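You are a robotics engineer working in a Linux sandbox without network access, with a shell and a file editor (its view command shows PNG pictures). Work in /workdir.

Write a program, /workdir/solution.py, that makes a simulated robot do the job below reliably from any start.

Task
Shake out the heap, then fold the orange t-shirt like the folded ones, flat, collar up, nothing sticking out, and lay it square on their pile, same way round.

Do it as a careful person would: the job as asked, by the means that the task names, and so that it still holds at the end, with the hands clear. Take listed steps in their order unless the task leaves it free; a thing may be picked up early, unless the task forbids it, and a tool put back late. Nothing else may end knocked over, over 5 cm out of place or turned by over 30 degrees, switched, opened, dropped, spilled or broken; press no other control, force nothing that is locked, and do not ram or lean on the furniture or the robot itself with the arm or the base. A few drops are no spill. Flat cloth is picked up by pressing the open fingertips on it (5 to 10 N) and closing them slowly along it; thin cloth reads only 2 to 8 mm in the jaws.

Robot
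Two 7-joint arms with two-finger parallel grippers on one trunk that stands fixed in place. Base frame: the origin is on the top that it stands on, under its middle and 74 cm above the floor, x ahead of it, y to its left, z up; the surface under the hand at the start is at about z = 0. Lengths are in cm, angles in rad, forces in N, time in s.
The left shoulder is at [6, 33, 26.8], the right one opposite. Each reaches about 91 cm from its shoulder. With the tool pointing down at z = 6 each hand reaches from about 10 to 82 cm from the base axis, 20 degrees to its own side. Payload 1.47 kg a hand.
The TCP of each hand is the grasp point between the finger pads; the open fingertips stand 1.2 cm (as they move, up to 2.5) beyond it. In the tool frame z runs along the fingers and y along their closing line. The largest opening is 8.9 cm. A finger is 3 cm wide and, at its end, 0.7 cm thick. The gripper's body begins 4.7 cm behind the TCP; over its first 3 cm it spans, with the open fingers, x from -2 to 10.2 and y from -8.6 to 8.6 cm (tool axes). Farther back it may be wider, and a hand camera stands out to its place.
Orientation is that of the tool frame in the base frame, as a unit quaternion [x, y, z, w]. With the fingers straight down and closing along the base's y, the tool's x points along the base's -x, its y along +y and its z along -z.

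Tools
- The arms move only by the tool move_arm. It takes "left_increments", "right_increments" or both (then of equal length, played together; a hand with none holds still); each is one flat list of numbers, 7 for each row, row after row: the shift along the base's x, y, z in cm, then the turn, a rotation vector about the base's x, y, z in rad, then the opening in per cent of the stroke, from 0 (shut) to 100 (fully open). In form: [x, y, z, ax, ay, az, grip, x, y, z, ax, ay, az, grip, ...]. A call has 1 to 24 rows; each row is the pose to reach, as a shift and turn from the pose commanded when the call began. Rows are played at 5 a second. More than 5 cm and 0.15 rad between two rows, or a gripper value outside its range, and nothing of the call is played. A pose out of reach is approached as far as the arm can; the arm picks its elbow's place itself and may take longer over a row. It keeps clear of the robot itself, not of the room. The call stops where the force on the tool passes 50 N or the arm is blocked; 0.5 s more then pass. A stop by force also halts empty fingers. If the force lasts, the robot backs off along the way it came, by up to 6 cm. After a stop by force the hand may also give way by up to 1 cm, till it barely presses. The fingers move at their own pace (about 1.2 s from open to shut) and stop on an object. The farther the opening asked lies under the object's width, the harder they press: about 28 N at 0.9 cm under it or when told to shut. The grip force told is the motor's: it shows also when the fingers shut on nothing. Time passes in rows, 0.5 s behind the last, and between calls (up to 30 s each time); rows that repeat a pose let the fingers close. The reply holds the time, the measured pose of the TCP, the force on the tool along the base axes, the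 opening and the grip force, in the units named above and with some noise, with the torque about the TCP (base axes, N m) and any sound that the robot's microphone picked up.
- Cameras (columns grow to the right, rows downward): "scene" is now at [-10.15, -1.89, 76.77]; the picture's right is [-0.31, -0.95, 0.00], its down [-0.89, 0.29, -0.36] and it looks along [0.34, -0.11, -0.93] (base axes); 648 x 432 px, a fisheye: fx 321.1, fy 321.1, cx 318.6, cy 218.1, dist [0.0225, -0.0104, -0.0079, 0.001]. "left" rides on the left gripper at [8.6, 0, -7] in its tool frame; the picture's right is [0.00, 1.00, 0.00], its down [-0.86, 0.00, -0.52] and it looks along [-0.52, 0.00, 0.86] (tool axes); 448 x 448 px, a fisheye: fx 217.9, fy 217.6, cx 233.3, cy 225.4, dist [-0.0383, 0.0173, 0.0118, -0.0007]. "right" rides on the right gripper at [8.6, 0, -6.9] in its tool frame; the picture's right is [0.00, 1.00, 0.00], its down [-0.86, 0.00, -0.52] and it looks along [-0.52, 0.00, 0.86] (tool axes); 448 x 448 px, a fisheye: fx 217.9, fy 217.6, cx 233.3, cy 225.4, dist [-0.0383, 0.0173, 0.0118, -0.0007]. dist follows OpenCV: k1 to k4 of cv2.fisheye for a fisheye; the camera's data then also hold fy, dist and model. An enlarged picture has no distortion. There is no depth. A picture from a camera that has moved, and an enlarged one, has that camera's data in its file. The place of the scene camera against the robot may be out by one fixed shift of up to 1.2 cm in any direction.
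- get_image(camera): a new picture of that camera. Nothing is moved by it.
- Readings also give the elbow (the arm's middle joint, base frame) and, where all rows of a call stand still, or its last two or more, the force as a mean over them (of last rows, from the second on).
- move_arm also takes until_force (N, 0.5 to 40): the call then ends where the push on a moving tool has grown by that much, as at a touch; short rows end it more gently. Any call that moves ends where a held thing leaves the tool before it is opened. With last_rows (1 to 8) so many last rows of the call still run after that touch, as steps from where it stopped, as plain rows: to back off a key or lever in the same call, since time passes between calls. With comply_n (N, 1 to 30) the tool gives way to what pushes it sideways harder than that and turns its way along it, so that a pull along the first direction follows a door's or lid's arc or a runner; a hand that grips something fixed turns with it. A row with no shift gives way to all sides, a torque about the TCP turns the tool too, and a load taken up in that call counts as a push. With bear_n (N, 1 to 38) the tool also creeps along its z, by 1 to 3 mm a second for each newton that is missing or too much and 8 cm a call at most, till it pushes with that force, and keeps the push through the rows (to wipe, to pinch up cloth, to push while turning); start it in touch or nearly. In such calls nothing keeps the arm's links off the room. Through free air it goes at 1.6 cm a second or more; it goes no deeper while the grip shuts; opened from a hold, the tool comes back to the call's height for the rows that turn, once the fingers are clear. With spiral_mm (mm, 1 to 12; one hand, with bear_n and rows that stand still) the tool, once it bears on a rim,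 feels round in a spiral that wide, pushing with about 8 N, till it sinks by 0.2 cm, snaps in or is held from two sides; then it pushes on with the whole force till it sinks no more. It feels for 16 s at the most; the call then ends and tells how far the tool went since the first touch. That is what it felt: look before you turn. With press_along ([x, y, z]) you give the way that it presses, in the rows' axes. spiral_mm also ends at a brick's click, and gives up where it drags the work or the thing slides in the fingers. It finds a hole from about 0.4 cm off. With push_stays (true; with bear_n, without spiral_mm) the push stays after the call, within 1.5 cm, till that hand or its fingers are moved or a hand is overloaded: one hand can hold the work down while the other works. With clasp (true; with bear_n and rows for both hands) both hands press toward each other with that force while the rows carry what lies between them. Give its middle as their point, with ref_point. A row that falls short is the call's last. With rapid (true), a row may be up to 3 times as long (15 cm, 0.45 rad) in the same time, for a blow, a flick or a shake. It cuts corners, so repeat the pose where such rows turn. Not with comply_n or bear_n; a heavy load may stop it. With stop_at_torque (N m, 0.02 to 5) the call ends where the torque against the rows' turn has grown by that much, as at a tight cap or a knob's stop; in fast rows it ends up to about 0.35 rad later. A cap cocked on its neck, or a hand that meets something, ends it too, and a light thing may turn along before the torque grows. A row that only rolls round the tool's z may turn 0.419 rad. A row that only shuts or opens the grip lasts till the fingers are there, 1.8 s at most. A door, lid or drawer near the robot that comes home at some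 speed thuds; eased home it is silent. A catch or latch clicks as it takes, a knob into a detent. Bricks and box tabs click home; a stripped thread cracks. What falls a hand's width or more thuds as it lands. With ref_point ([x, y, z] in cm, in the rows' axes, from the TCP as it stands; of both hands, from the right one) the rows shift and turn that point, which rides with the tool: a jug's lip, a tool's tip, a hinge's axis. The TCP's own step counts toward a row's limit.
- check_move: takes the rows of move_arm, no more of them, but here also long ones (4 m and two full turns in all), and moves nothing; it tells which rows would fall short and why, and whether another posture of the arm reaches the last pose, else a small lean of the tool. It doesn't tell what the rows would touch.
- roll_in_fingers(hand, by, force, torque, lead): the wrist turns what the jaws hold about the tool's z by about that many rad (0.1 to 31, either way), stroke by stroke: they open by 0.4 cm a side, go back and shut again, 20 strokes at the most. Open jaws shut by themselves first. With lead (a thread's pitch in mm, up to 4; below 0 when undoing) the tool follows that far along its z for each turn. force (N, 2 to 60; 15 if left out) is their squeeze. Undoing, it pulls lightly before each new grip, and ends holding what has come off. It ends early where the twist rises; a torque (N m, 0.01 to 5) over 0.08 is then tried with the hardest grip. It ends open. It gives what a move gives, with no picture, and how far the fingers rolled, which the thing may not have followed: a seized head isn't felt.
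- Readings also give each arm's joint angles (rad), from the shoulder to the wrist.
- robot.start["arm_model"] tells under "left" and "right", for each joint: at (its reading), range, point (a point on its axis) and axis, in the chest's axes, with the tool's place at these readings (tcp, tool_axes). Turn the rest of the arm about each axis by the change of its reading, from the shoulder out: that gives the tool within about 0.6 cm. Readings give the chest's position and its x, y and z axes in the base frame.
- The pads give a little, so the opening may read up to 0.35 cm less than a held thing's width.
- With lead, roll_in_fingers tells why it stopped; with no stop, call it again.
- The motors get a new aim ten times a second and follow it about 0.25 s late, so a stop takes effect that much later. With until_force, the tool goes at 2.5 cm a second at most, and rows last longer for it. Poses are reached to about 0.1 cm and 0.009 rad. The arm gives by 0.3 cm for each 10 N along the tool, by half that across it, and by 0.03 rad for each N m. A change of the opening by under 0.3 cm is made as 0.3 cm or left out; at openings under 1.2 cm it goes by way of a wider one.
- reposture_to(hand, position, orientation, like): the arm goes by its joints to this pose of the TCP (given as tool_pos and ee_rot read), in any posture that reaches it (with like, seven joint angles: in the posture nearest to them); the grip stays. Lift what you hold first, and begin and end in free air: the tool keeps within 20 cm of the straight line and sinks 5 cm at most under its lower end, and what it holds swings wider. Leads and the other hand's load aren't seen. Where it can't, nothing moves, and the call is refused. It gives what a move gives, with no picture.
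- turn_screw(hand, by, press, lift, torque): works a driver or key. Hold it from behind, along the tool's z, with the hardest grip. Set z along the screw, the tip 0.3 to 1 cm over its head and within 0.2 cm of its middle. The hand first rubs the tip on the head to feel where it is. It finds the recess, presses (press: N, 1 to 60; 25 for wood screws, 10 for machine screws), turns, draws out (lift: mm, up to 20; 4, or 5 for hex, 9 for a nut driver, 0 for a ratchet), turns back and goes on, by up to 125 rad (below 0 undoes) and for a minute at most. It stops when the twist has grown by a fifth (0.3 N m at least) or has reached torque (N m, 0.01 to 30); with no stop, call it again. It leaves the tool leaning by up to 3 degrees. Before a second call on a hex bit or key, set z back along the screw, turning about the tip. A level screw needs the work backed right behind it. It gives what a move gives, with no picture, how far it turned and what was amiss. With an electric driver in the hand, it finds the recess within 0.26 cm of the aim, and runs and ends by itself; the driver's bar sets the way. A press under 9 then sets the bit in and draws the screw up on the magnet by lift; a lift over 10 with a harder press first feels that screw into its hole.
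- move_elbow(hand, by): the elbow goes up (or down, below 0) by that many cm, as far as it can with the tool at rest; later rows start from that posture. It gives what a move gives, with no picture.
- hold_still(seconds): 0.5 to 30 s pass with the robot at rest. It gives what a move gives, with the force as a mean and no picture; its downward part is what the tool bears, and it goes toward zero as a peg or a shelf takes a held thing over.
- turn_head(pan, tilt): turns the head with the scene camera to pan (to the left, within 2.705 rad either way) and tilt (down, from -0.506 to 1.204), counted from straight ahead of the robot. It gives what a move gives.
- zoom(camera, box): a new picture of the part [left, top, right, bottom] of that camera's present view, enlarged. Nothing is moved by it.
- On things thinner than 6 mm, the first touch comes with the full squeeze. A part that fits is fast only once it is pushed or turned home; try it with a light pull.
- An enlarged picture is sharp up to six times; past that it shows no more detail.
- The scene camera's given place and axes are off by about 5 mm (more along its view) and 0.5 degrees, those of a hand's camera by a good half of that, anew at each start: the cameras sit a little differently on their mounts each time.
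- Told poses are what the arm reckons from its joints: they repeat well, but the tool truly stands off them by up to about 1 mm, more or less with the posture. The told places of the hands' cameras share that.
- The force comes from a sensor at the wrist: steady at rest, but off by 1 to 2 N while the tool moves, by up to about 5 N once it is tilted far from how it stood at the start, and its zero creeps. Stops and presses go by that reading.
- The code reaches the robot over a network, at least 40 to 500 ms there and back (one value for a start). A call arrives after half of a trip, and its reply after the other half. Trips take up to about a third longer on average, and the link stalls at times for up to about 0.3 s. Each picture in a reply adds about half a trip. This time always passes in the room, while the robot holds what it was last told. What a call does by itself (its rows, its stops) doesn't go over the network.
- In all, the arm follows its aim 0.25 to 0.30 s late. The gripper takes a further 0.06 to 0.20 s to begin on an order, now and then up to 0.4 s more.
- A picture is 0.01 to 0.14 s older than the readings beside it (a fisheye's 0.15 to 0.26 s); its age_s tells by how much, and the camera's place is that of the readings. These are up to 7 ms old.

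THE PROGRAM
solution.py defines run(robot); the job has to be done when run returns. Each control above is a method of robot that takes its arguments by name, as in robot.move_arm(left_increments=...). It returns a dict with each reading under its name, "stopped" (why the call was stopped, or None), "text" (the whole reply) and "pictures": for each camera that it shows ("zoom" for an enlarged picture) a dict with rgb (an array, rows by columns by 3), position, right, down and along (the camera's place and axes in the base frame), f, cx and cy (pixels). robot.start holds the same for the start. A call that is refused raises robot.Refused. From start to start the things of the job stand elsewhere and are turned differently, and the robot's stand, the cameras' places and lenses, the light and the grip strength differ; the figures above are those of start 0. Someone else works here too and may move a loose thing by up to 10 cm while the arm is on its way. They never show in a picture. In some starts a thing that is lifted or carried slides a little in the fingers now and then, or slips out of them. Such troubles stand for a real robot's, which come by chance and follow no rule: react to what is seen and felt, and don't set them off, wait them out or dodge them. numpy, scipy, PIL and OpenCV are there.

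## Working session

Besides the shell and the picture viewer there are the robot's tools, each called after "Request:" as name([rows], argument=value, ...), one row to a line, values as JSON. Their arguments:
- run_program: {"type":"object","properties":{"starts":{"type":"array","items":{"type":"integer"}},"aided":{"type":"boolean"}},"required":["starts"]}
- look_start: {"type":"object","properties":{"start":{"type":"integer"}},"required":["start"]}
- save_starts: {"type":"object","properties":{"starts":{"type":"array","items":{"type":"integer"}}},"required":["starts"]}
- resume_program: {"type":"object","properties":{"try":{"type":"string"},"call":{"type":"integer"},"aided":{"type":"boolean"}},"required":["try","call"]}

Start 0 reads:
clock: 0.0
left_tool_pos: [42.02, 19.32, 29.4]
left_ee_rot: [0.001, 1.0, 0.0, 0.0]
left_ft_force: [0.0, 0.0, 0.0]
left_moment: [0.0, 0.0, 0.0]
left_opening: 8.88
left_grasp_force: 0.0
left_joint angles: [0.675, -0.33, -0.271, 2.171, -0.091, 1.29, -2.7]
left_elbow: [3.22, 37.0, 56.21]
right_tool_pos: [41.54, -20.33, 28.33]
right_ee_rot: [0.0, 1.0, 0.0, 0.0]
right_ft_force: [0.0, 0.0, 0.0]
right_moment: [0.0, 0.0, 0.0]
right_opening: 8.88
right_grasp_force: 0.1
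right_joint angles: [1.391, -0.562, -0.845, 2.203, -0.422, 1.354, -2.416]
right_elbow: [7.6, -46.2, 53.41]
chest position: [0.01, 0.0, 26.81]
chest axes: [[1.0, -0.0004, 0.0], [0.0004, 1.0, 0.0], [0.0, 0.0, 1.0]]
head pan, tilt: [-0.312, 1.201]
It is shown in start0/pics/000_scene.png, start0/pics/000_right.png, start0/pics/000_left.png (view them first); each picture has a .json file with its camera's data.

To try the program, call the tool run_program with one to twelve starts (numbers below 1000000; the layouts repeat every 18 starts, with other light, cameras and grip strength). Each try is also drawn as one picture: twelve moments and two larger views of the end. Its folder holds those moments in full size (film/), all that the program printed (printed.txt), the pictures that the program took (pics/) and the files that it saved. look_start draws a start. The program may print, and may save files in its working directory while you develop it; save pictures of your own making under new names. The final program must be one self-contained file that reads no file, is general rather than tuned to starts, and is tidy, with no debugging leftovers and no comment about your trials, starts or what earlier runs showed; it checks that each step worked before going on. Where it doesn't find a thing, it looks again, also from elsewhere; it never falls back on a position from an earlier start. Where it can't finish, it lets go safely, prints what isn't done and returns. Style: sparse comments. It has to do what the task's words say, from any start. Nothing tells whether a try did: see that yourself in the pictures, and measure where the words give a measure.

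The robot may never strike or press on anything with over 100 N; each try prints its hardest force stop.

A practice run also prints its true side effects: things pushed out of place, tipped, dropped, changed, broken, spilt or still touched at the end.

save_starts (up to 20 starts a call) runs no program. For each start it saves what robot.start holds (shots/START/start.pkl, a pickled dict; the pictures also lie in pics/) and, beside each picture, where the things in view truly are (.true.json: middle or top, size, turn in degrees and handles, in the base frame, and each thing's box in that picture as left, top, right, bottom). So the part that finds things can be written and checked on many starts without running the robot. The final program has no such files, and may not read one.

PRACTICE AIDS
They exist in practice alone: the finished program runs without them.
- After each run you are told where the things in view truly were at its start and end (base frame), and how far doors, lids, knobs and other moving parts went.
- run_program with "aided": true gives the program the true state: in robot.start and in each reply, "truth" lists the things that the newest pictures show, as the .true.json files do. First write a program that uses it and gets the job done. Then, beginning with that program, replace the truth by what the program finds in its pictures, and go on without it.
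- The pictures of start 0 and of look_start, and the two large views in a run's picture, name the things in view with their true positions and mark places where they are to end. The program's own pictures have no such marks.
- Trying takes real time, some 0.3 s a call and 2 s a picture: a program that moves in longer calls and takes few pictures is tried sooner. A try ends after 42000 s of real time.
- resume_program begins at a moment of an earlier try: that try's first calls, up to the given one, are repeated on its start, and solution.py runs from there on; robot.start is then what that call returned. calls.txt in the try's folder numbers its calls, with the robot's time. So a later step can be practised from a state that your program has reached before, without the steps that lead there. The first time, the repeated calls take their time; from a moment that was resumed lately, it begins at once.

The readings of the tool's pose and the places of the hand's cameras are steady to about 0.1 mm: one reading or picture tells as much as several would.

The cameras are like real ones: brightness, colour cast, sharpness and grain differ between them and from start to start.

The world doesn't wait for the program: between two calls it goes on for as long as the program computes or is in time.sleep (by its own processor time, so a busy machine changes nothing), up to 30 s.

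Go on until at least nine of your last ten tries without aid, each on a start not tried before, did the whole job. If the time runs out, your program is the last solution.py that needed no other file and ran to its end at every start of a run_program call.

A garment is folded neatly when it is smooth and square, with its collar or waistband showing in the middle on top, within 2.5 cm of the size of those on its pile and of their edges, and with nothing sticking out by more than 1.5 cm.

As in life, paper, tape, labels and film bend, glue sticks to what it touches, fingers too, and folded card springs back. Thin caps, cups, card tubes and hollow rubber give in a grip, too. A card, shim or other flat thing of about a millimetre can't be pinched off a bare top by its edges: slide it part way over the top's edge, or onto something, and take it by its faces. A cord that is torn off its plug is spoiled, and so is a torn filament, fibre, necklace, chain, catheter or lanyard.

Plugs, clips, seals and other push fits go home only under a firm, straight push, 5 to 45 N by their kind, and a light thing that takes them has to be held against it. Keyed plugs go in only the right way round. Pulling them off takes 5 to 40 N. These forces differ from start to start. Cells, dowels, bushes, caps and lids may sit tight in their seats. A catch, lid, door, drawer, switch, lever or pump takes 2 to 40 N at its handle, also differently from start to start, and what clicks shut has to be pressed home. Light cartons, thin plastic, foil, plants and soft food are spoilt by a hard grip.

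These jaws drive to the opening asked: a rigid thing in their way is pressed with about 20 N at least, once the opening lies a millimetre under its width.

```bash
cd /workdir; ls -laR . | head -50; cat start0/pics/*.json; nproc; free -g; python3 -c "import cv2, scipy, numpy, sys; print(cv2.__version__, scipy.__version__, numpy.__version__, sys.version)"; pip list 2>/dev/null
```

```text
.:
total 16
drwxr-xr-x  4 agent agent 4096 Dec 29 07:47 .
drwxr-xr-x 22 root  root  4096 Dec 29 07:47 ..
drwxr-xr-x  2 agent agent 4096 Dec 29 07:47 pics
drwxr-xr-x  3 agent agent 4096 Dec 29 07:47 start0

./pics:
total 8
drwxr-xr-x 2 agent agent 4096 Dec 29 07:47 .
drwxr-xr-x 4 agent agent 4096 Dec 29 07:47 ..

./start0:
total 12
drwxr-xr-x 3 agent agent 4096 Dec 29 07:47 .
drwxr-xr-x 4 agent agent 4096 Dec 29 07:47 ..
drwxr-xr-x 2 agent agent 4096 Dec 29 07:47 pics

./start0/pics:
total 964
drwxr-xr-x 2 agent agent   4096 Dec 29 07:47 .
drwxr-xr-x 3 agent agent   4096 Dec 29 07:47 ..
-rw-r--r-- 1 agent agent    269 Jan  1  1970 000_left.json
-rw-r--r-- 1 agent agent 303982 Jan  1  1970 000_left.png
-rw-r--r-- 1 agent agent    272 Jan  1  1970 000_right.json
-rw-r--r-- 1 agent agent 248270 Jan  1  1970 000_right.png
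-rw-r--r-- 1 agent agent    271 Jan  1  1970 000_scene.json
-rw-r--r-- 1 agent agent 409175 Jan  1  1970 000_scene.png
{"position": [33.42, 19.23, 36.5], "right": [0.0035, 1.0, 0.0004], "down": [0.8553, -0.0032, 0.5182], "along": [0.5182, -0.0015, -0.8553], "f": 217.9, "cx": 233.3, "cy": 225.4, "fy": 217.6, "dist": [-0.0383, 0.0173, 0.0118, -0.0007], "model": "fisheye", "age_s": 0.192}{"position": [32.96, -20.34, 35.23], "right": [0.0006, 1.0, -0.0003], "down": [0.8549, -0.0004, 0.5189], "along": [0.5189, -0.0005, -0.8549], "f": 217.9, "cx": 233.3, "cy": 225.4, "fy": 217.6, "dist": [-0.0383, 0.0173, 0.0118, -0.0007], "model": "fisheye", "age_s": 0.167}{"position": [-10.15, -1.89, 76.77], "right": [-0.3072, -0.9516, 0.0], "down": [-0.887, 0.2863, -0.3624], "along": [0.3448, -0.1113, -0.932], "f": 321.1, "cx": 318.6, "cy": 218.1, "fy": 321.1, "dist": [0.0225, -0.0104, -0.0079, 0.001], "model": "fisheye", "age_s": 0.191}2
               total        used        free      shared  buff/cache   available
Mem:               3           0           3           0           0           3
Swap:              0           0           0
4.12.0 1.16.1 2.3.5 3.13.15 (main, Aug  5 2026, 12:25:43) [GCC 15.3.0]
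```

View /workdir/start0/pics/000_scene.png

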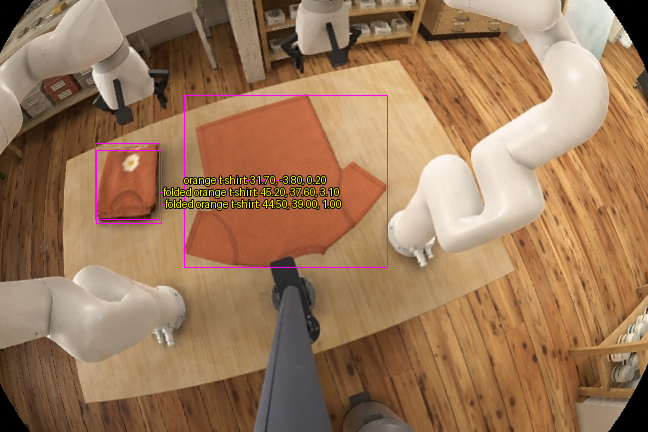

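View /workdir/start0/pics/000_right.png

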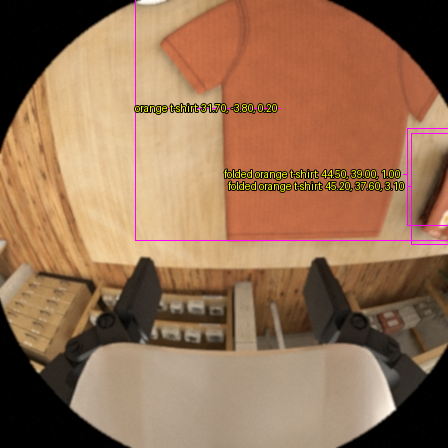

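View /workdir/start0/pics/000_left.png

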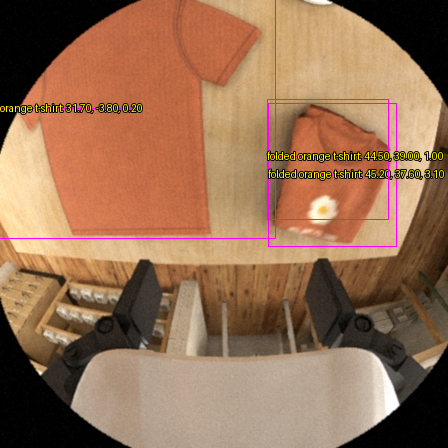

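Request:
save_starts(starts=[0,1,2,3,4,5,6,7,8,9,10,11,12,13,14,15,16,17])

```text
shots/0: start.pkl, pics/000_scene.true.json, pics/000_right.true.json, pics/000_left.true.json
shots/1: start.pkl, pics/000_scene.true.json, pics/000_right.true.json, pics/000_left.true.json
shots/2: start.pkl, pics/000_scene.true.json, pics/000_right.true.json, pics/000_left.true.json
shots/3: start.pkl, pics/000_scene.true.json, pics/000_right.true.json, pics/000_left.true.json
shots/4: start.pkl, pics/000_scene.true.json, pics/000_right.true.json, pics/000_left.true.json
shots/5: start.pkl, pics/000_scene.true.json, pics/000_right.true.json, pics/000_left.true.json
shots/6: start.pkl, pics/000_scene.true.json, pics/000_right.true.json, pics/000_left.true.json
shots/7: start.pkl, pics/000_scene.true.json, pics/000_right.true.json, pics/000_left.true.json
shots/8: start.pkl, pics/000_scene.true.json, pics/000_right.true.json, pics/000_left.true.json
shots/9: start.pkl, pics/000_scene.true.json, pics/000_right.true.json, pics/000_left.true.json
shots/10: start.pkl, pics/000_scene.true.json, pics/000_right.true.json, pics/000_left.true.json
shots/11: start.pkl, pics/000_scene.true.json, pics/000_right.true.json, pics/000_left.true.json
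shots/12: start.pkl, pics/000_scene.true.json, pics/000_right.true.json, pics/000_left.true.json
shots/13: start.pkl, pics/000_scene.true.json, pics/000_right.true.json, pics/000_left.true.json
shots/14: start.pkl, pics/000_scene.true.json, pics/000_right.true.json, pics/000_left.true.json
shots/15: start.pkl, pics/000_scene.true.json, pics/000_right.true.json, pics/000_left.true.json
shots/16: start.pkl, pics/000_scene.true.json, pics/000_right.true.json, pics/000_left.true.json
shots/17: start.pkl, pics/000_scene.true.json, pics/000_right.true.json, pics/000_left.true.json
```

Request:
look_start(start=1)

```text
clock: 0.0
left_tool_pos: [43.74, 15.14, 28.08]
left_ee_rot: [0.0, 1.0, 0.0, 0.0]
left_ft_force: [0.0, 0.0, 0.0]
left_moment: [0.0, 0.0, 0.0]
left_opening: 8.87
left_grasp_force: 0.1
left_joint angles: [0.696, -0.209, -0.232, 2.105, -0.051, 1.241, -2.656]
left_elbow: [5.99, 34.58, 56.5]
right_tool_pos: [36.4, -14.41, 33.06]
right_ee_rot: [0.0, 1.0, 0.0, 0.0]
right_ft_force: [0.0, 0.0, 0.0]
right_moment: [0.0, 0.0, 0.0]
right_opening: 8.87
right_grasp_force: 0.1
right_joint angles: [1.061, -0.459, -0.403, 2.147, -0.176, 1.424, -2.417]
right_elbow: [3.6, -41.58, 55.2]
chest position: [-0.0, -0.0, 26.8]
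chest axes: [[1.0, -0.0004, 0.0], [0.0004, 1.0, 0.0], [0.0, 0.0, 1.0]]
head pan, tilt: [-0.712, 1.154]
pictures: runs/002_start1/pics/000_scene.png, runs/002_start1/pics/000_right.png, runs/002_start1/pics/000_left.png
```

```bash
cd /workdir; ls shots/0 shots/0/pics; cat shots/0/pics/000_scene.true.json; echo; python3 -c "
import pickle, numpy as np, cv2, json
s=pickle.load(open('shots/0/start.pkl','rb'))
for k,v in s.items():
    if k=='pictures':
        for c,p in v.items(): print(c,{a:(b if a!='rgb' else b.shape) for a,b in p.items()})
    else: print(k,repr(v))
ims=[]
for i in range(18):
    s=pickle.load(open(f'shots/{i}/start.pkl','rb'))
    im=s['pictures']['scene']['rgb'][:,:,::-1].copy()
    cv2.putText(im,str(i),(10,30),0,1,(0,255,0),2)
    ims.append(im)
    print(i,s['head pan, tilt'],s['pictures']['scene']['position'],json.load(open(f'shots/{i}/pics/000_scene.true.json')))
for j in range(3):
    a=ims[j*6:j*6+6]
    cv2.imwrite(f'pics/m{j}.png',np.vstack([np.hstack(a[:3]),np.hstack(a[3:])]))
"
```

```text
shots/0:
pics
start.pkl

shots/0/pics:
000_left.json
000_left.png
000_left.true.json
000_right.json
000_right.png
000_right.true.json
000_scene.json
000_scene.png
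000_scene.true.json
{"time_s": 0.0, "things": [{"name": "orange t-shirt", "centre": [31.7, -3.8, 0.2], "corners": [[19.4, -31.5, 0.3], [57.9, -21.7, 0.3], [57.4, 14.8, 0.2], [18.6, 23.4, 0.3]], "top_z": 0.7, "own_corners": [[57.4, 14.8, 0.2], [57.9, -21.7, 0.3], [19.4, -31.5, 0.3], [18.6, 23.4, 0.3]], "lies_open": 1.0, "neck": [9.3, -4.2, 0.2], "box": [184, 95, 387, 267]}, {"name": "folded orange t-shirt", "centre": [45.2, 37.6, 3.1], "size": [21.5, 24.4, 2.1], "yaw": 78.0, "tilt": 0, "foot_top_z": [2.1, 4.1], "box": [95, 143, 159, 219]}, {"name": "folded orange t-shirt", "centre": [44.5, 39.0, 1.0], "size": [21.5, 24.4, 2.1], "yaw": 75.0, "tilt": 0, "foot_top_z": [-0.2, 2.2], "box": [96, 150, 161, 223]}]}
stopped None
text 'clock: 0.0\nleft_tool_pos: [42.02, 19.32, 29.4]\nleft_ee_rot: [0.001, 1.0, 0.0, 0.0]\nleft_ft_force: [0.0, 0.0, 0.0]\nleft_moment: [0.0, 0.0, 0.0]\nleft_opening: 8.88\nleft_grasp_force: 0.0\nleft_joint angles: [0.675, -0.33, -0.271, 2.171, -0.091, 1.29, -2.7]\nleft_elbow: [3.22, 37.0, 56.21]\nright_tool_pos: [41.54, -20.33, 28.33]\nright_ee_rot: [0.0, 1.0, 0.0, 0.0]\nright_ft_force: [0.0, 0.0, 0.0]\nright_moment: [0.0, 0.0, 0.0]\nright_opening: 8.88\nright_grasp_force: 0.1\nright_joint angles: [1.391, -0.562, -0.845, 2.203, -0.422, 1.354, -2.416]\nright_elbow: [7.6, -46.2, 53.41]\nchest position: [0.01, 0.0, 26.81]\nchest axes: [[1.0, -0.0004, 0.0], [0.0004, 1.0, 0.0], [0.0, 0.0, 1.0]]\nhead pan, tilt: [-0.312, 1.201]'
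clock 0.0
left_tool_pos [42.02, 19.32, 29.4]
left_ee_rot [0.001, 1.0, 0.0, 0.0]
left_ft_force [0.0, 0.0, 0.0]
left_moment [0.0, 0.0, 0.0]
left_opening 8.88
left_grasp_force 0.0
left_joint angles [0.675, -0.33, -0.271, 2.171, -0.091, 1.29, -2.7]
left_elbow [3.22, 37.0, 56.21]
right_tool_pos [41.54, -20.33, 28.33]
right_ee_rot [0.0, 1.0, 0.0, 0.0]
right_ft_force [0.0, 0.0, 0.0]
right_moment [0.0, 0.0, 0.0]
right_opening 8.88
right_grasp_force 0.1
right_joint angles [1.391, -0.562, -0.845, 2.203, -0.422, 1.354, -2.416]
right_elbow [7.6, -46.2, 53.41]
chest position [0.01, 0.0, 26.81]
chest axes [[1.0, -0.0004, 0.0], [0.0004, 1.0, 0.0], [0.0, 0.0, 1.0]]
head pan, tilt [-0.312, 1.201]
scene {'position': array([-10.15,  -1.89,  76.77]), 'right': array([-0.3072, -0.9516,  0.    ]), 'down': array([-0.887 ,  0.2863, -0.3624]), 'along': array([ 0.3448, -0.1113, -0.932 ]), 'f': 321.1, 'cx': 318.6, 'cy': 218.1, 'fy': 321.1, 'dist': array([ 0.0225, -0.0104, -0.0079,  0.001 ]), 'model': 'fisheye', 'age_s': 0.191, 'rgb': (432, 648, 3)}
right {'position': array([ 32.96, -20.34,  35.23]), 'right': array([ 6.e-04,  1.e+00, -3.e-04]), 'down': array([ 8.549e-01, -4.000e-04,  5.189e-01]), 'along': array([ 5.189e-01, -5.000e-04, -8.549e-01]), 'f': 217.9, 'cx': 233.3, 'cy': 225.4, 'fy': 217.6, 'dist': array([-0.0383,  0.0173,  0.0118, -0.0007]), 'model': 'fisheye', 'age_s': 0.167, 'rgb': (448, 448, 3)}
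left {'position': array([33.42, 19.23, 36.5 ]), 'right': array([3.5e-03, 1.0e+00, 4.0e-04]), 'down': array([ 0.8553, -0.0032,  0.5182]), 'along': array([ 0.5182, -0.0015, -0.8553]), 'f': 217.9, 'cx': 233.3, 'cy': 225.4, 'fy': 217.6, 'dist': array([-0.0383,  0.0173,  0.0118, -0.0007]), 'model': 'fisheye', 'age_s': 0.192, 'rgb': (448, 448, 3)}
arm_model {'left': {'at': [0.67544, -0.32987, -0.27, 2.17154, -0.09041, 1.28997, -2.69933], 'range': [[-3.05433, 3.05433], [-2.02458, 2.05949], [-3.05433, 3.05433], [-0.05236, 3.15905], [-3.05433, 3.05433], [-1.65806, 3.10669], [-3.05433, 3.05433]], 'point': [[6.0, 33.0, 0.0], [6.0, 33.0, 0.0], [-1.41, 38.93, 27.72], [3.21, 37.03, 29.36], [35.15, 22.6, 27.28], [35.15, 22.6, 27.28], [42.01, 19.33, 17.58]], 'axis': [[0.0, 0.0, -1.0], [0.6252, 0.7804, 0.0], [0.2528, -0.2025, -0.9461], [0.4056, 0.91, -0.0864], [-0.8675, 0.413, 0.2772], [0.4299, 0.9029, 0.0003], [-0.0001, -0.0003, 1.0]], 'slides': [False, False, False, False, False, False, False], 'tcp': [42.01, 19.34, 2.6], 'tool_axes': [[-1.0, 0.0022, -0.0001], [0.0022, 1.0, 0.0003], [0.0001, 0.0003, -1.0]]}, 'right': {'at': [1.39173, -0.56235, -0.84544, 2.20313, -0.42185, 1.35438, -2.41623], 'range': [[-3.05433, 3.05433], [-2.02458, 2.05949], [-3.05433, 3.05433], [-0.05236, 3.15905], [-3.05433, 3.05433], [-1.65806, 3.10669], [-3.05433, 3.05433]], 'point': [[6.0, -33.0, 0.0], [6.0, -33.0, 0.0], [3.22, -48.37, 24.79], [7.61, -46.17, 26.65], [35.87, -25.34, 26.21], [35.87, -25.34, 26.21], [41.56, -20.3, 16.51]], 'axis': [[0.0, 0.0, 1.0], [-0.984, 0.1781, 0.0], [-0.095, -0.5247, 0.846], [-0.5401, 0.741, 0.399], [0.7307, 0.6481, -0.2146], [-0.6638, 0.748, -0.001], [0.0008, -0.0006, -1.0]], 'slides': [False, False, False, False, False, False, False], 'tcp': [41.57, -20.31, 1.53], 'tool_axes':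 [[-1.0, -0.0005, -0.0008], [-0.0005, 1.0, -0.0006], [0.0008, -0.0006, -1.0]]}}
0 [-0.312, 1.201] [-10.15  -1.89  76.77] {'time_s': 0.0, 'things': [{'name': 'orange t-shirt', 'centre': [31.7, -3.8, 0.2], 'corners': [[19.4, -31.5, 0.3], [57.9, -21.7, 0.3], [57.4, 14.8, 0.2], [18.6, 23.4, 0.3]], 'top_z': 0.7, 'own_corners': [[57.4, 14.8, 0.2], [57.9, -21.7, 0.3], [19.4, -31.5, 0.3], [18.6, 23.4, 0.3]], 'lies_open': 1.0, 'neck': [9.3, -4.2, 0.2], 'box': [184, 95, 387, 267]}, {'name': 'folded orange t-shirt', 'centre': [45.2, 37.6, 3.1], 'size': [21.5, 24.4, 2.1], 'yaw': 78.0, 'tilt': 0, 'foot_top_z': [2.1, 4.1], 'box': [95, 143, 159, 219]}, {'name': 'folded orange t-shirt', 'centre': [44.5, 39.0, 1.0], 'size': [21.5, 24.4, 2.1], 'yaw': 75.0, 'tilt': 0, 'foot_top_z': [-0.2, 2.2], 'box': [96, 150, 161, 223]}]}
1 [-0.712, 1.154] [-11.03  -4.29  77.06] {'time_s': 0.0, 'things': [{'name': 'orange t-shirt', 'centre': [35.2, -22.9, 3.5], 'corners': [[31.2, -31.4, 1.0], [45.5, -30.0, 1.3], [38.8, -13.3, 1.0], [26.5, -16.0, 0.6]], 'top_z': 12.8, 'own_corners': [[43.3, -23.4, 0.2], [35.4, -25.4, 0.2], [33.5, -13.2, 0.1], [41.2, -30.3, 0.4]], 'lies_open': 0.17, 'neck': [27.3, -17.4, 0.1], 'box': [226, 134, 296, 208]}, {'name': 'folded orange t-shirt', 'centre': [42.8, 39.5, 3.1], 'size': [21.5, 24.4, 2.1], 'yaw': 87.0, 'tilt': 0, 'foot_top_z': [2.1, 4.1], 'box': [43, 234, 118, 341]}, {'name': 'folded orange t-shirt', 'centre': [42.0, 40.6, 1.0], 'size': [21.5, 24.4, 2.1], 'yaw': 84.0, 'tilt': 0, 'foot_top_z': [-0.2, 2.2], 'box': [54, 239, 120, 345]}]}
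2 [0.515, 1.093] [-9.84  3.49 77.48] {'time_s': 0.0, 'things': [{'name': 'orange t-shirt', 'centre': [37.4, -2.9, 0.2], 'corners': [[62.5, -22.2, 0.2], [64.1, 14.2, 0.2], [25.9, 25.1, 0.3], [23.5, -29.7, 0.3]], 'top_z': 0.7, 'own_corners': [[64.1, 14.2, 0.2], [62.5, -22.2, 0.2], [23.5, -29.7, 0.3], [25.9, 25.1, 0.3]], 'lies_open': 1.0, 'neck': [15.0, -1.9, 0.2], 'box': [310, 135, 495, 321]}, {'name': 'folded orange t-shirt', 'centre': [43.9, 39.9, 3.1], 'size': [21.5, 24.4, 2.1], 'yaw': 76.0, 'tilt': 0, 'foot_top_z': [2.1, 4.1], 'box': [250, 108, 343, 183]}, {'name': 'folded orange t-shirt', 'centre': [43.1, 41.2, 1.0], 'size': [21.5, 24.4, 2.1], 'yaw': 74.0, 'tilt': 0, 'foot_top_z': [-0.2, 2.2], 'box': [248, 139, 340, 186]}]}
3 [-0.278, 1.021] [-8.65 -2.1  78.  ] {'time_s': 0.0, 'things': [{'name': 'orange t-shirt', 'centre': [37.1, -2.2, 0.2], 'corners': [[24.2, -29.5, 0.3], [62.9, -20.7, 0.3], [63.2, 15.8, 0.2], [24.7, 25.4, 0.3]], 'top_z': 0.7, 'own_corners': [[63.2, 15.8, 0.2], [62.9, -20.7, 0.3], [24.2, -29.5, 0.3], [24.7, 25.4, 0.3]], 'lies_open': 1.0, 'neck': [14.7, -2.0, 0.2], 'box': [179, 150, 379, 316]}, {'name': 'folded orange t-shirt', 'centre': [46.5, 38.9, 3.1], 'size': [21.5, 24.4, 2.1], 'yaw': 80.0, 'tilt': 0, 'foot_top_z': [2.1, 4.1], 'box': [98, 198, 165, 272]}, {'name': 'folded orange t-shirt', 'centre': [45.7, 40.5, 1.0], 'size': [21.5, 24.4, 2.1], 'yaw': 77.0, 'tilt': 0, 'foot_top_z': [-0.2, 2.2], 'box': [100, 205, 167, 277]}]}
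4 [0.124, 0.831] [-7.11  1.12 79.59] {'time_s': 0.0, 'things': [{'name': 'orange t-shirt', 'centre': [30.2, -17.9, 3.5], 'corners': [[26.2, -26.4, 1.0], [40.5, -25.0, 1.3], [33.8, -8.3, 1.0], [21.5, -11.0, 0.6]], 'top_z': 12.8, 'own_corners': [[38.3, -18.4, 0.2], [30.4, -20.3, 0.2], [28.5, -8.2, 0.1], [36.2, -25.3, 0.4]], 'lies_open': 0.17, 'neck': [22.3, -12.4, 0.1], 'box': [360, 284, 439, 353]}, {'name': 'folded orange t-shirt', 'centre': [37.2, 43.6, 3.1], 'size': [21.5, 24.4, 2.1], 'yaw': 89.0, 'tilt': 0, 'foot_top_z': [2.1, 4.1], 'box': [147, 235, 231, 313]}, {'name': 'folded orange t-shirt', 'centre': [36.3, 44.5, 1.0], 'size': [21.5, 24.4, 2.1], 'yaw': 86.0, 'tilt': 0, 'foot_top_z': [-0.2, 2.2], 'box': [147, 249, 232, 319]}]}
5 [-0.248, 1.201] [-10.03  -1.51  76.77] {'time_s': 0.0, 'things': [{'name': 'orange t-shirt', 'centre': [35.3, -2.4, 0.2], 'corners': [[22.8, -29.9, 0.3], [61.4, -20.5, 0.3], [61.1, 16.0, 0.2], [22.4, 24.9, 0.3]], 'top_z': 0.7, 'own_corners': [[61.1, 16.0, 0.2], [61.4, -20.5, 0.3], [22.8, -29.9, 0.3], [22.4, 24.9, 0.3]], 'lies_open': 1.0, 'neck': [12.9, -2.6, 0.2], 'box': [187, 91, 393, 256]}, {'name': 'folded orange t-shirt', 'centre': [47.3, 39.7, 3.1], 'size': [21.5, 24.4, 2.1], 'yaw': 93.0, 'tilt': 0, 'foot_top_z': [2.1, 4.1], 'box': [107, 126, 174, 205]}, {'name': 'folded orange t-shirt', 'centre': [46.2, 40.2, 1.0], 'size': [21.5, 24.4, 2.1], 'yaw': 91.0, 'tilt': 0, 'foot_top_z': [-0.2, 2.2], 'box': [109, 132, 173, 208]}]}
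6 [-0.85, 0.878] [-10.28  -6.51  79.19] {'time_s': 0.0, 'things': [{'name': 'orange t-shirt', 'centre': [40.2, -32.8, 3.5], 'corners': [[36.2, -41.4, 1.0], [50.5, -40.0, 1.3], [43.8, -23.3, 1.0], [31.5, -26.0, 0.6]], 'top_z': 12.8, 'own_corners': [[48.3, -33.4, 0.2], [40.4, -35.3, 0.2], [38.5, -23.2, 0.1], [46.2, -40.3, 0.4]], 'lies_open': 0.17, 'neck': [32.3, -27.4, 0.1], 'box': [216, 233, 262, 279]}, {'name': 'folded orange t-shirt', 'centre': [46.7, 29.1, 3.1], 'size': [21.5, 24.4, 2.1], 'yaw': 93.0, 'tilt': 0, 'foot_top_z': [2.1, 4.1], 'box': [34, 305, 130, 428]}, {'name': 'folded orange t-shirt', 'centre': [45.6, 29.7, 1.0], 'size': [21.5, 24.4, 2.1], 'yaw': 90.0, 'tilt': 0, 'foot_top_z': [-0.2, 2.2], 'box': [45, 312, 133, 432]}]}
7 [-0.464, 1.175] [-10.3   -2.86  76.93] {'time_s': 0.0, 'things': [{'name': 'orange t-shirt', 'centre': [36.7, -4.5, 0.2], 'corners': [[26.6, -33.0, 0.3], [64.2, -20.3, 0.3], [60.9, 16.1, 0.2], [21.5, 21.7, 0.3]], 'top_z': 0.8, 'own_corners': [[60.9, 16.1, 0.2], [64.2, -20.3, 0.3], [26.6, -33.0, 0.3], [21.5, 21.7, 0.3]], 'lies_open': 1.0, 'neck': [14.4, -6.6, 0.2], 'box': [163, 95, 357, 271]}, {'name': 'folded orange t-shirt', 'centre': [45.3, 38.7, 3.1], 'size': [21.5, 24.4, 2.1], 'yaw': 100.0, 'tilt': 0, 'foot_top_z': [2.1, 4.1], 'box': [77, 172, 146, 266]}, {'name': 'folded orange t-shirt', 'centre': [44.0, 38.6, 1.0], 'size': [21.5, 24.4, 2.1], 'yaw': 97.0, 'tilt': 0, 'foot_top_z': [-0.2, 2.2], 'box': [89, 178, 147, 271]}]}
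8 [-0.567, 1.201] [-10.81  -3.3   76.77] {'time_s': 0.0, 'things': [{'name': 'orange t-shirt', 'centre': [32.5, -5.9, 0.2], 'corners': [[57.0, -26.1, 0.3], [59.8, 10.3, 0.2], [21.9, 22.4, 0.3], [17.8, -32.4, 0.3]], 'top_z': 0.7, 'own_corners': [[59.8, 10.3, 0.2], [57.0, -26.1, 0.3], [17.8, -32.4, 0.3], [21.9, 22.4, 0.3]], 'lies_open': 1.0, 'neck': [10.2, -4.3, 0.2], 'box': [158, 103, 354, 287]}, {'name': 'folded orange t-shirt', 'centre': [42.0, 38.6, 3.1], 'size': [21.5, 24.4, 2.1], 'yaw': 90.0, 'tilt': 0, 'foot_top_z': [2.1, 4.1], 'box': [63, 199, 132, 299]}, {'name': 'folded orange t-shirt', 'centre': [41.1, 39.5, 1.0], 'size': [21.5, 24.4, 2.1], 'yaw': 87.0, 'tilt': 0, 'foot_top_z': [-0.2, 2.2], 'box': [72, 204, 135, 303]}]}
9 [-0.002, 0.845] [-7.120e+00 -1.000e-02  7.946e+01] {'time_s': 0.0, 'things': [{'name': 'orange t-shirt', 'centre': [36.0, -4.8, 0.2], 'corners': [[60.9, -24.5, 0.3], [63.0, 11.9, 0.2], [24.9, 23.4, 0.3], [21.7, -31.4, 0.3]], 'top_z': 0.7, 'own_corners': [[63.0, 11.9, 0.2], [60.9, -24.5, 0.3], [21.7, -31.4, 0.3], [24.9, 23.4, 0.3]], 'lies_open': 1.0, 'neck': [13.6, -3.5, 0.2], 'box': [226, 215, 443, 371]}, {'name': 'folded orange t-shirt', 'centre': [46.0, 38.7, 3.1], 'size': [21.5, 24.4, 2.1], 'yaw': 73.0, 'tilt': 0, 'foot_top_z': [2.1, 4.1], 'box': [149, 217, 233, 294]}, {'name': 'folded orange t-shirt', 'centre': [45.3, 39.8, 1.0], 'size': [21.5, 24.4, 2.1], 'yaw': 71.0, 'tilt': 0, 'foot_top_z': [-0.2, 2.2], 'box': [149, 236, 233, 299]}]}
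10 [-0.796, 0.93] [-10.18  -5.93  78.74] {'time_s': 0.0, 'things': [{'name': 'orange t-shirt', 'centre': [36.8, -26.2, 3.5], 'corners': [[33.2, -35.7, 1.0], [45.5, -33.0, 0.6], [40.8, -17.6, 1.0], [26.5, -19.0, 1.3]], 'top_z': 12.8, 'own_corners': [[28.7, -25.6, 0.2], [36.6, -23.7, 0.2], [38.4, -35.8, 0.1], [30.8, -18.8, 0.4]], 'lies_open': 0.16, 'neck': [44.7, -31.6, 0.1], 'box': [220, 214, 285, 290]}, {'name': 'folded orange t-shirt', 'centre': [39.2, 34.9, 3.1], 'size': [21.5, 24.4, 2.1], 'yaw': 87.0, 'tilt': 0, 'foot_top_z': [2.1, 4.1], 'box': [43, 315, 138, 440]}, {'name': 'folded orange t-shirt', 'centre': [38.3, 36.0, 1.0], 'size': [21.5, 24.4, 2.1], 'yaw': 85.0, 'tilt': 0, 'foot_top_z': [-0.2, 2.2], 'box': [50, 321, 142, 443]}]}
11 [-0.218, 1.124] [-9.35 -1.47 77.26] {'time_s': 0.0, 'things': [{'name': 'orange t-shirt', 'centre': [37.5, -4.9, 0.2], 'corners': [[24.5, -32.2, 0.3], [63.3, -23.4, 0.3], [63.7, 13.1, 0.2], [25.1, 22.7, 0.3]], 'top_z': 0.7, 'own_corners': [[63.7, 13.1, 0.2], [63.3, -23.4, 0.3], [24.5, -32.2, 0.3], [25.1, 22.7, 0.3]], 'lies_open': 1.0, 'neck': [15.1, -4.7, 0.2], 'box': [196, 115, 398, 272]}, {'name': 'folded orange t-shirt', 'centre': [47.6, 37.0, 3.1], 'size': [21.5, 24.4, 2.1], 'yaw': 89.0, 'tilt': 0, 'foot_top_z': [2.1, 4.1], 'box': [117, 149, 182, 221]}, {'name': 'folded orange t-shirt', 'centre': [46.7, 37.9, 1.0], 'size': [21.5, 24.4, 2.1], 'yaw': 87.0, 'tilt': 0, 'foot_top_z': [-0.2, 2.2], 'box': [118, 155, 181, 226]}]}
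12 [0.248, 0.984] [-8.31  1.94 78.29] {'time_s': 0.0, 'things': [{'name': 'orange t-shirt', 'centre': [36.5, -2.5, 0.2], 'corners': [[24.8, -30.4, 0.3], [63.1, -19.9, 0.3], [61.8, 16.6, 0.2], [22.9, 24.4, 0.3]], 'top_z': 0.7, 'own_corners': [[61.8, 16.6, 0.2], [63.1, -19.9, 0.3], [24.8, -30.4, 0.3], [22.9, 24.4, 0.3]], 'lies_open': 1.0, 'neck': [14.1, -3.3, 0.2], 'box': [264, 165, 471, 330]}, {'name': 'folded orange t-shirt', 'centre': [46.7, 37.0, 3.1], 'size': [21.5, 24.4, 2.1], 'yaw': 89.0, 'tilt': 0, 'foot_top_z': [2.1, 4.1], 'box': [211, 149, 290, 218]}, {'name': 'folded orange t-shirt', 'centre': [45.7, 37.9, 1.0], 'size': [21.5, 24.4, 2.1], 'yaw': 87.0, 'tilt': 0, 'foot_top_z': [-0.2, 2.2], 'box': [209, 168, 290, 224]}]}
13 [-0.349, 0.99] [-8.6  -2.69 78.25] {'time_s': 0.0, 'things': [{'name': 'orange t-shirt', 'centre': [35.8, -4.7, 0.2], 'corners': [[60.6, -24.5, 0.3], [62.8, 12.0, 0.2], [24.8, 23.5, 0.3], [21.4, -31.3, 0.3]], 'top_z': 0.7, 'own_corners': [[62.8, 12.0, 0.2], [60.6, -24.5, 0.3], [21.4, -31.3, 0.3], [24.8, 23.5, 0.3]], 'lies_open': 1.0, 'neck': [13.4, -3.3, 0.2], 'box': [177, 163, 380, 332]}, {'name': 'folded orange t-shirt', 'centre': [46.6, 39.8, 3.1], 'size': [21.5, 24.4, 2.1], 'yaw': 83.0, 'tilt': 0, 'foot_top_z': [2.1, 4.1], 'box': [87, 218, 152, 298]}, {'name': 'folded orange t-shirt', 'centre': [45.8, 41.3, 1.0], 'size': [21.5, 24.4, 2.1], 'yaw': 80.0, 'tilt': 0, 'foot_top_z': [-0.2, 2.2], 'box': [88, 224, 154, 303]}]}
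14 [0.372, 0.784] [-7.39  3.35 80.02] {'time_s': 0.0, 'things': [{'name': 'orange t-shirt', 'centre': [34.5, -5.1, 0.2], 'corners': [[25.4, -34.0, 0.3], [62.6, -19.9, 0.3], [57.9, 16.3, 0.2], [18.4, 20.5, 0.3]], 'top_z': 0.7, 'own_corners': [[57.9, 16.3, 0.2], [62.6, -19.9, 0.3], [25.4, -34.0, 0.3], [18.4, 20.5, 0.3]], 'lies_open': 1.0, 'neck': [12.3, -8.0, 0.2], 'box': [286, 245, 509, 425]}, {'name': 'folded orange t-shirt', 'centre': [44.8, 39.6, 3.1], 'size': [21.5, 24.4, 2.1], 'yaw': 76.0, 'tilt': 0, 'foot_top_z': [2.1, 4.1], 'box': [221, 218, 310, 294]}, {'name': 'folded orange t-shirt', 'centre': [44.0, 40.9, 1.0], 'size': [21.5, 24.4, 2.1], 'yaw': 73.0, 'tilt': 0, 'foot_top_z': [-0.2, 2.2], 'box': [220, 247, 309, 298]}]}
15 [0.534, 1.009] [-9.34  3.95 78.1 ] {'time_s': 0.0, 'things': [{'name': 'orange t-shirt', 'centre': [35.4, -2.7, 0.2], 'corners': [[22.8, -30.2, 0.3], [61.5, -20.8, 0.3], [61.3, 15.6, 0.2], [22.6, 24.7, 0.3]], 'top_z': 0.7, 'own_corners': [[61.3, 15.6, 0.2], [61.5, -20.8, 0.3], [22.8, -30.2, 0.3], [22.6, 24.7, 0.3]], 'lies_open': 1.0, 'neck': [13.0, -2.8, 0.2], 'box': [310, 168, 505, 355]}, {'name': 'folded orange t-shirt', 'centre': [47.0, 37.6, 3.1], 'size': [21.5, 24.4, 2.1], 'yaw': 98.0, 'tilt': 0, 'foot_top_z': [2.1, 4.1], 'box': [272, 134, 354, 204]}, {'name': 'folded orange t-shirt', 'centre': [45.6, 37.6, 1.0], 'size': [21.5, 24.4, 2.1], 'yaw': 95.0, 'tilt': 0, 'foot_top_z': [-0.2, 2.2], 'box': [269, 157, 353, 210]}]}
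16 [-0.524, 1.136] [-10.19  -3.35  77.17] {'time_s': 0.0, 'things': [{'name': 'orange t-shirt', 'centre': [30.7, -0.2, 0.2], 'corners': [[53.5, -22.2, 0.3], [59.2, 13.8, 0.2], [22.4, 28.9, 0.3], [13.9, -25.3, 0.3]], 'top_z': 0.8, 'own_corners': [[59.2, 13.8, 0.2], [53.5, -22.2, 0.3], [13.9, -25.3, 0.3], [22.4, 28.9, 0.3]], 'lies_open': 1.0, 'neck': [8.6, 3.3, 0.2], 'box': [141, 130, 341, 317]}, {'name': 'folded orange t-shirt', 'centre': [42.9, 41.7, 3.1], 'size': [21.5, 24.4, 2.1], 'yaw': 91.0, 'tilt': 0, 'foot_top_z': [2.1, 4.1], 'box': [58, 207, 124, 304]}, {'name': 'folded orange t-shirt', 'centre': [41.9, 42.4, 1.0], 'size': [21.5, 24.4, 2.1], 'yaw': 89.0, 'tilt': 0, 'foot_top_z': [-0.2, 2.2], 'box': [64, 213, 126, 308]}]}
17 [-0.696, 0.916] [-9.55 -5.39 78.85] {'time_s': 0.0, 'things': [{'name': 'orange t-shirt', 'centre': [37.8, -8.9, 0.2], 'corners': [[26.8, -37.0, 0.3], [64.8, -25.5, 0.3], [62.6, 10.9, 0.2], [23.5, 17.8, 0.3]], 'top_z': 0.8, 'own_corners': [[62.6, 10.9, 0.2], [64.8, -25.5, 0.3], [26.8, -37.0, 0.3], [23.5, 17.8, 0.3]], 'lies_open': 1.0, 'neck': [15.4, -10.2, 0.2], 'box': [134, 195, 326, 386]}, {'name': 'folded orange t-shirt', 'centre': [45.6, 33.0, 3.1], 'size': [21.5, 24.4, 2.1], 'yaw': 93.0, 'tilt': 0, 'foot_top_z': [2.1, 4.1], 'box': [53, 282, 139, 395]}, {'name': 'folded orange t-shirt', 'centre': [44.5, 33.5, 1.0], 'size': [21.5, 24.4, 2.1], 'yaw': 90.0, 'tilt': 0, 'foot_top_z': [-0.2, 2.2], 'box': [61, 288, 141, 399]}]}
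```

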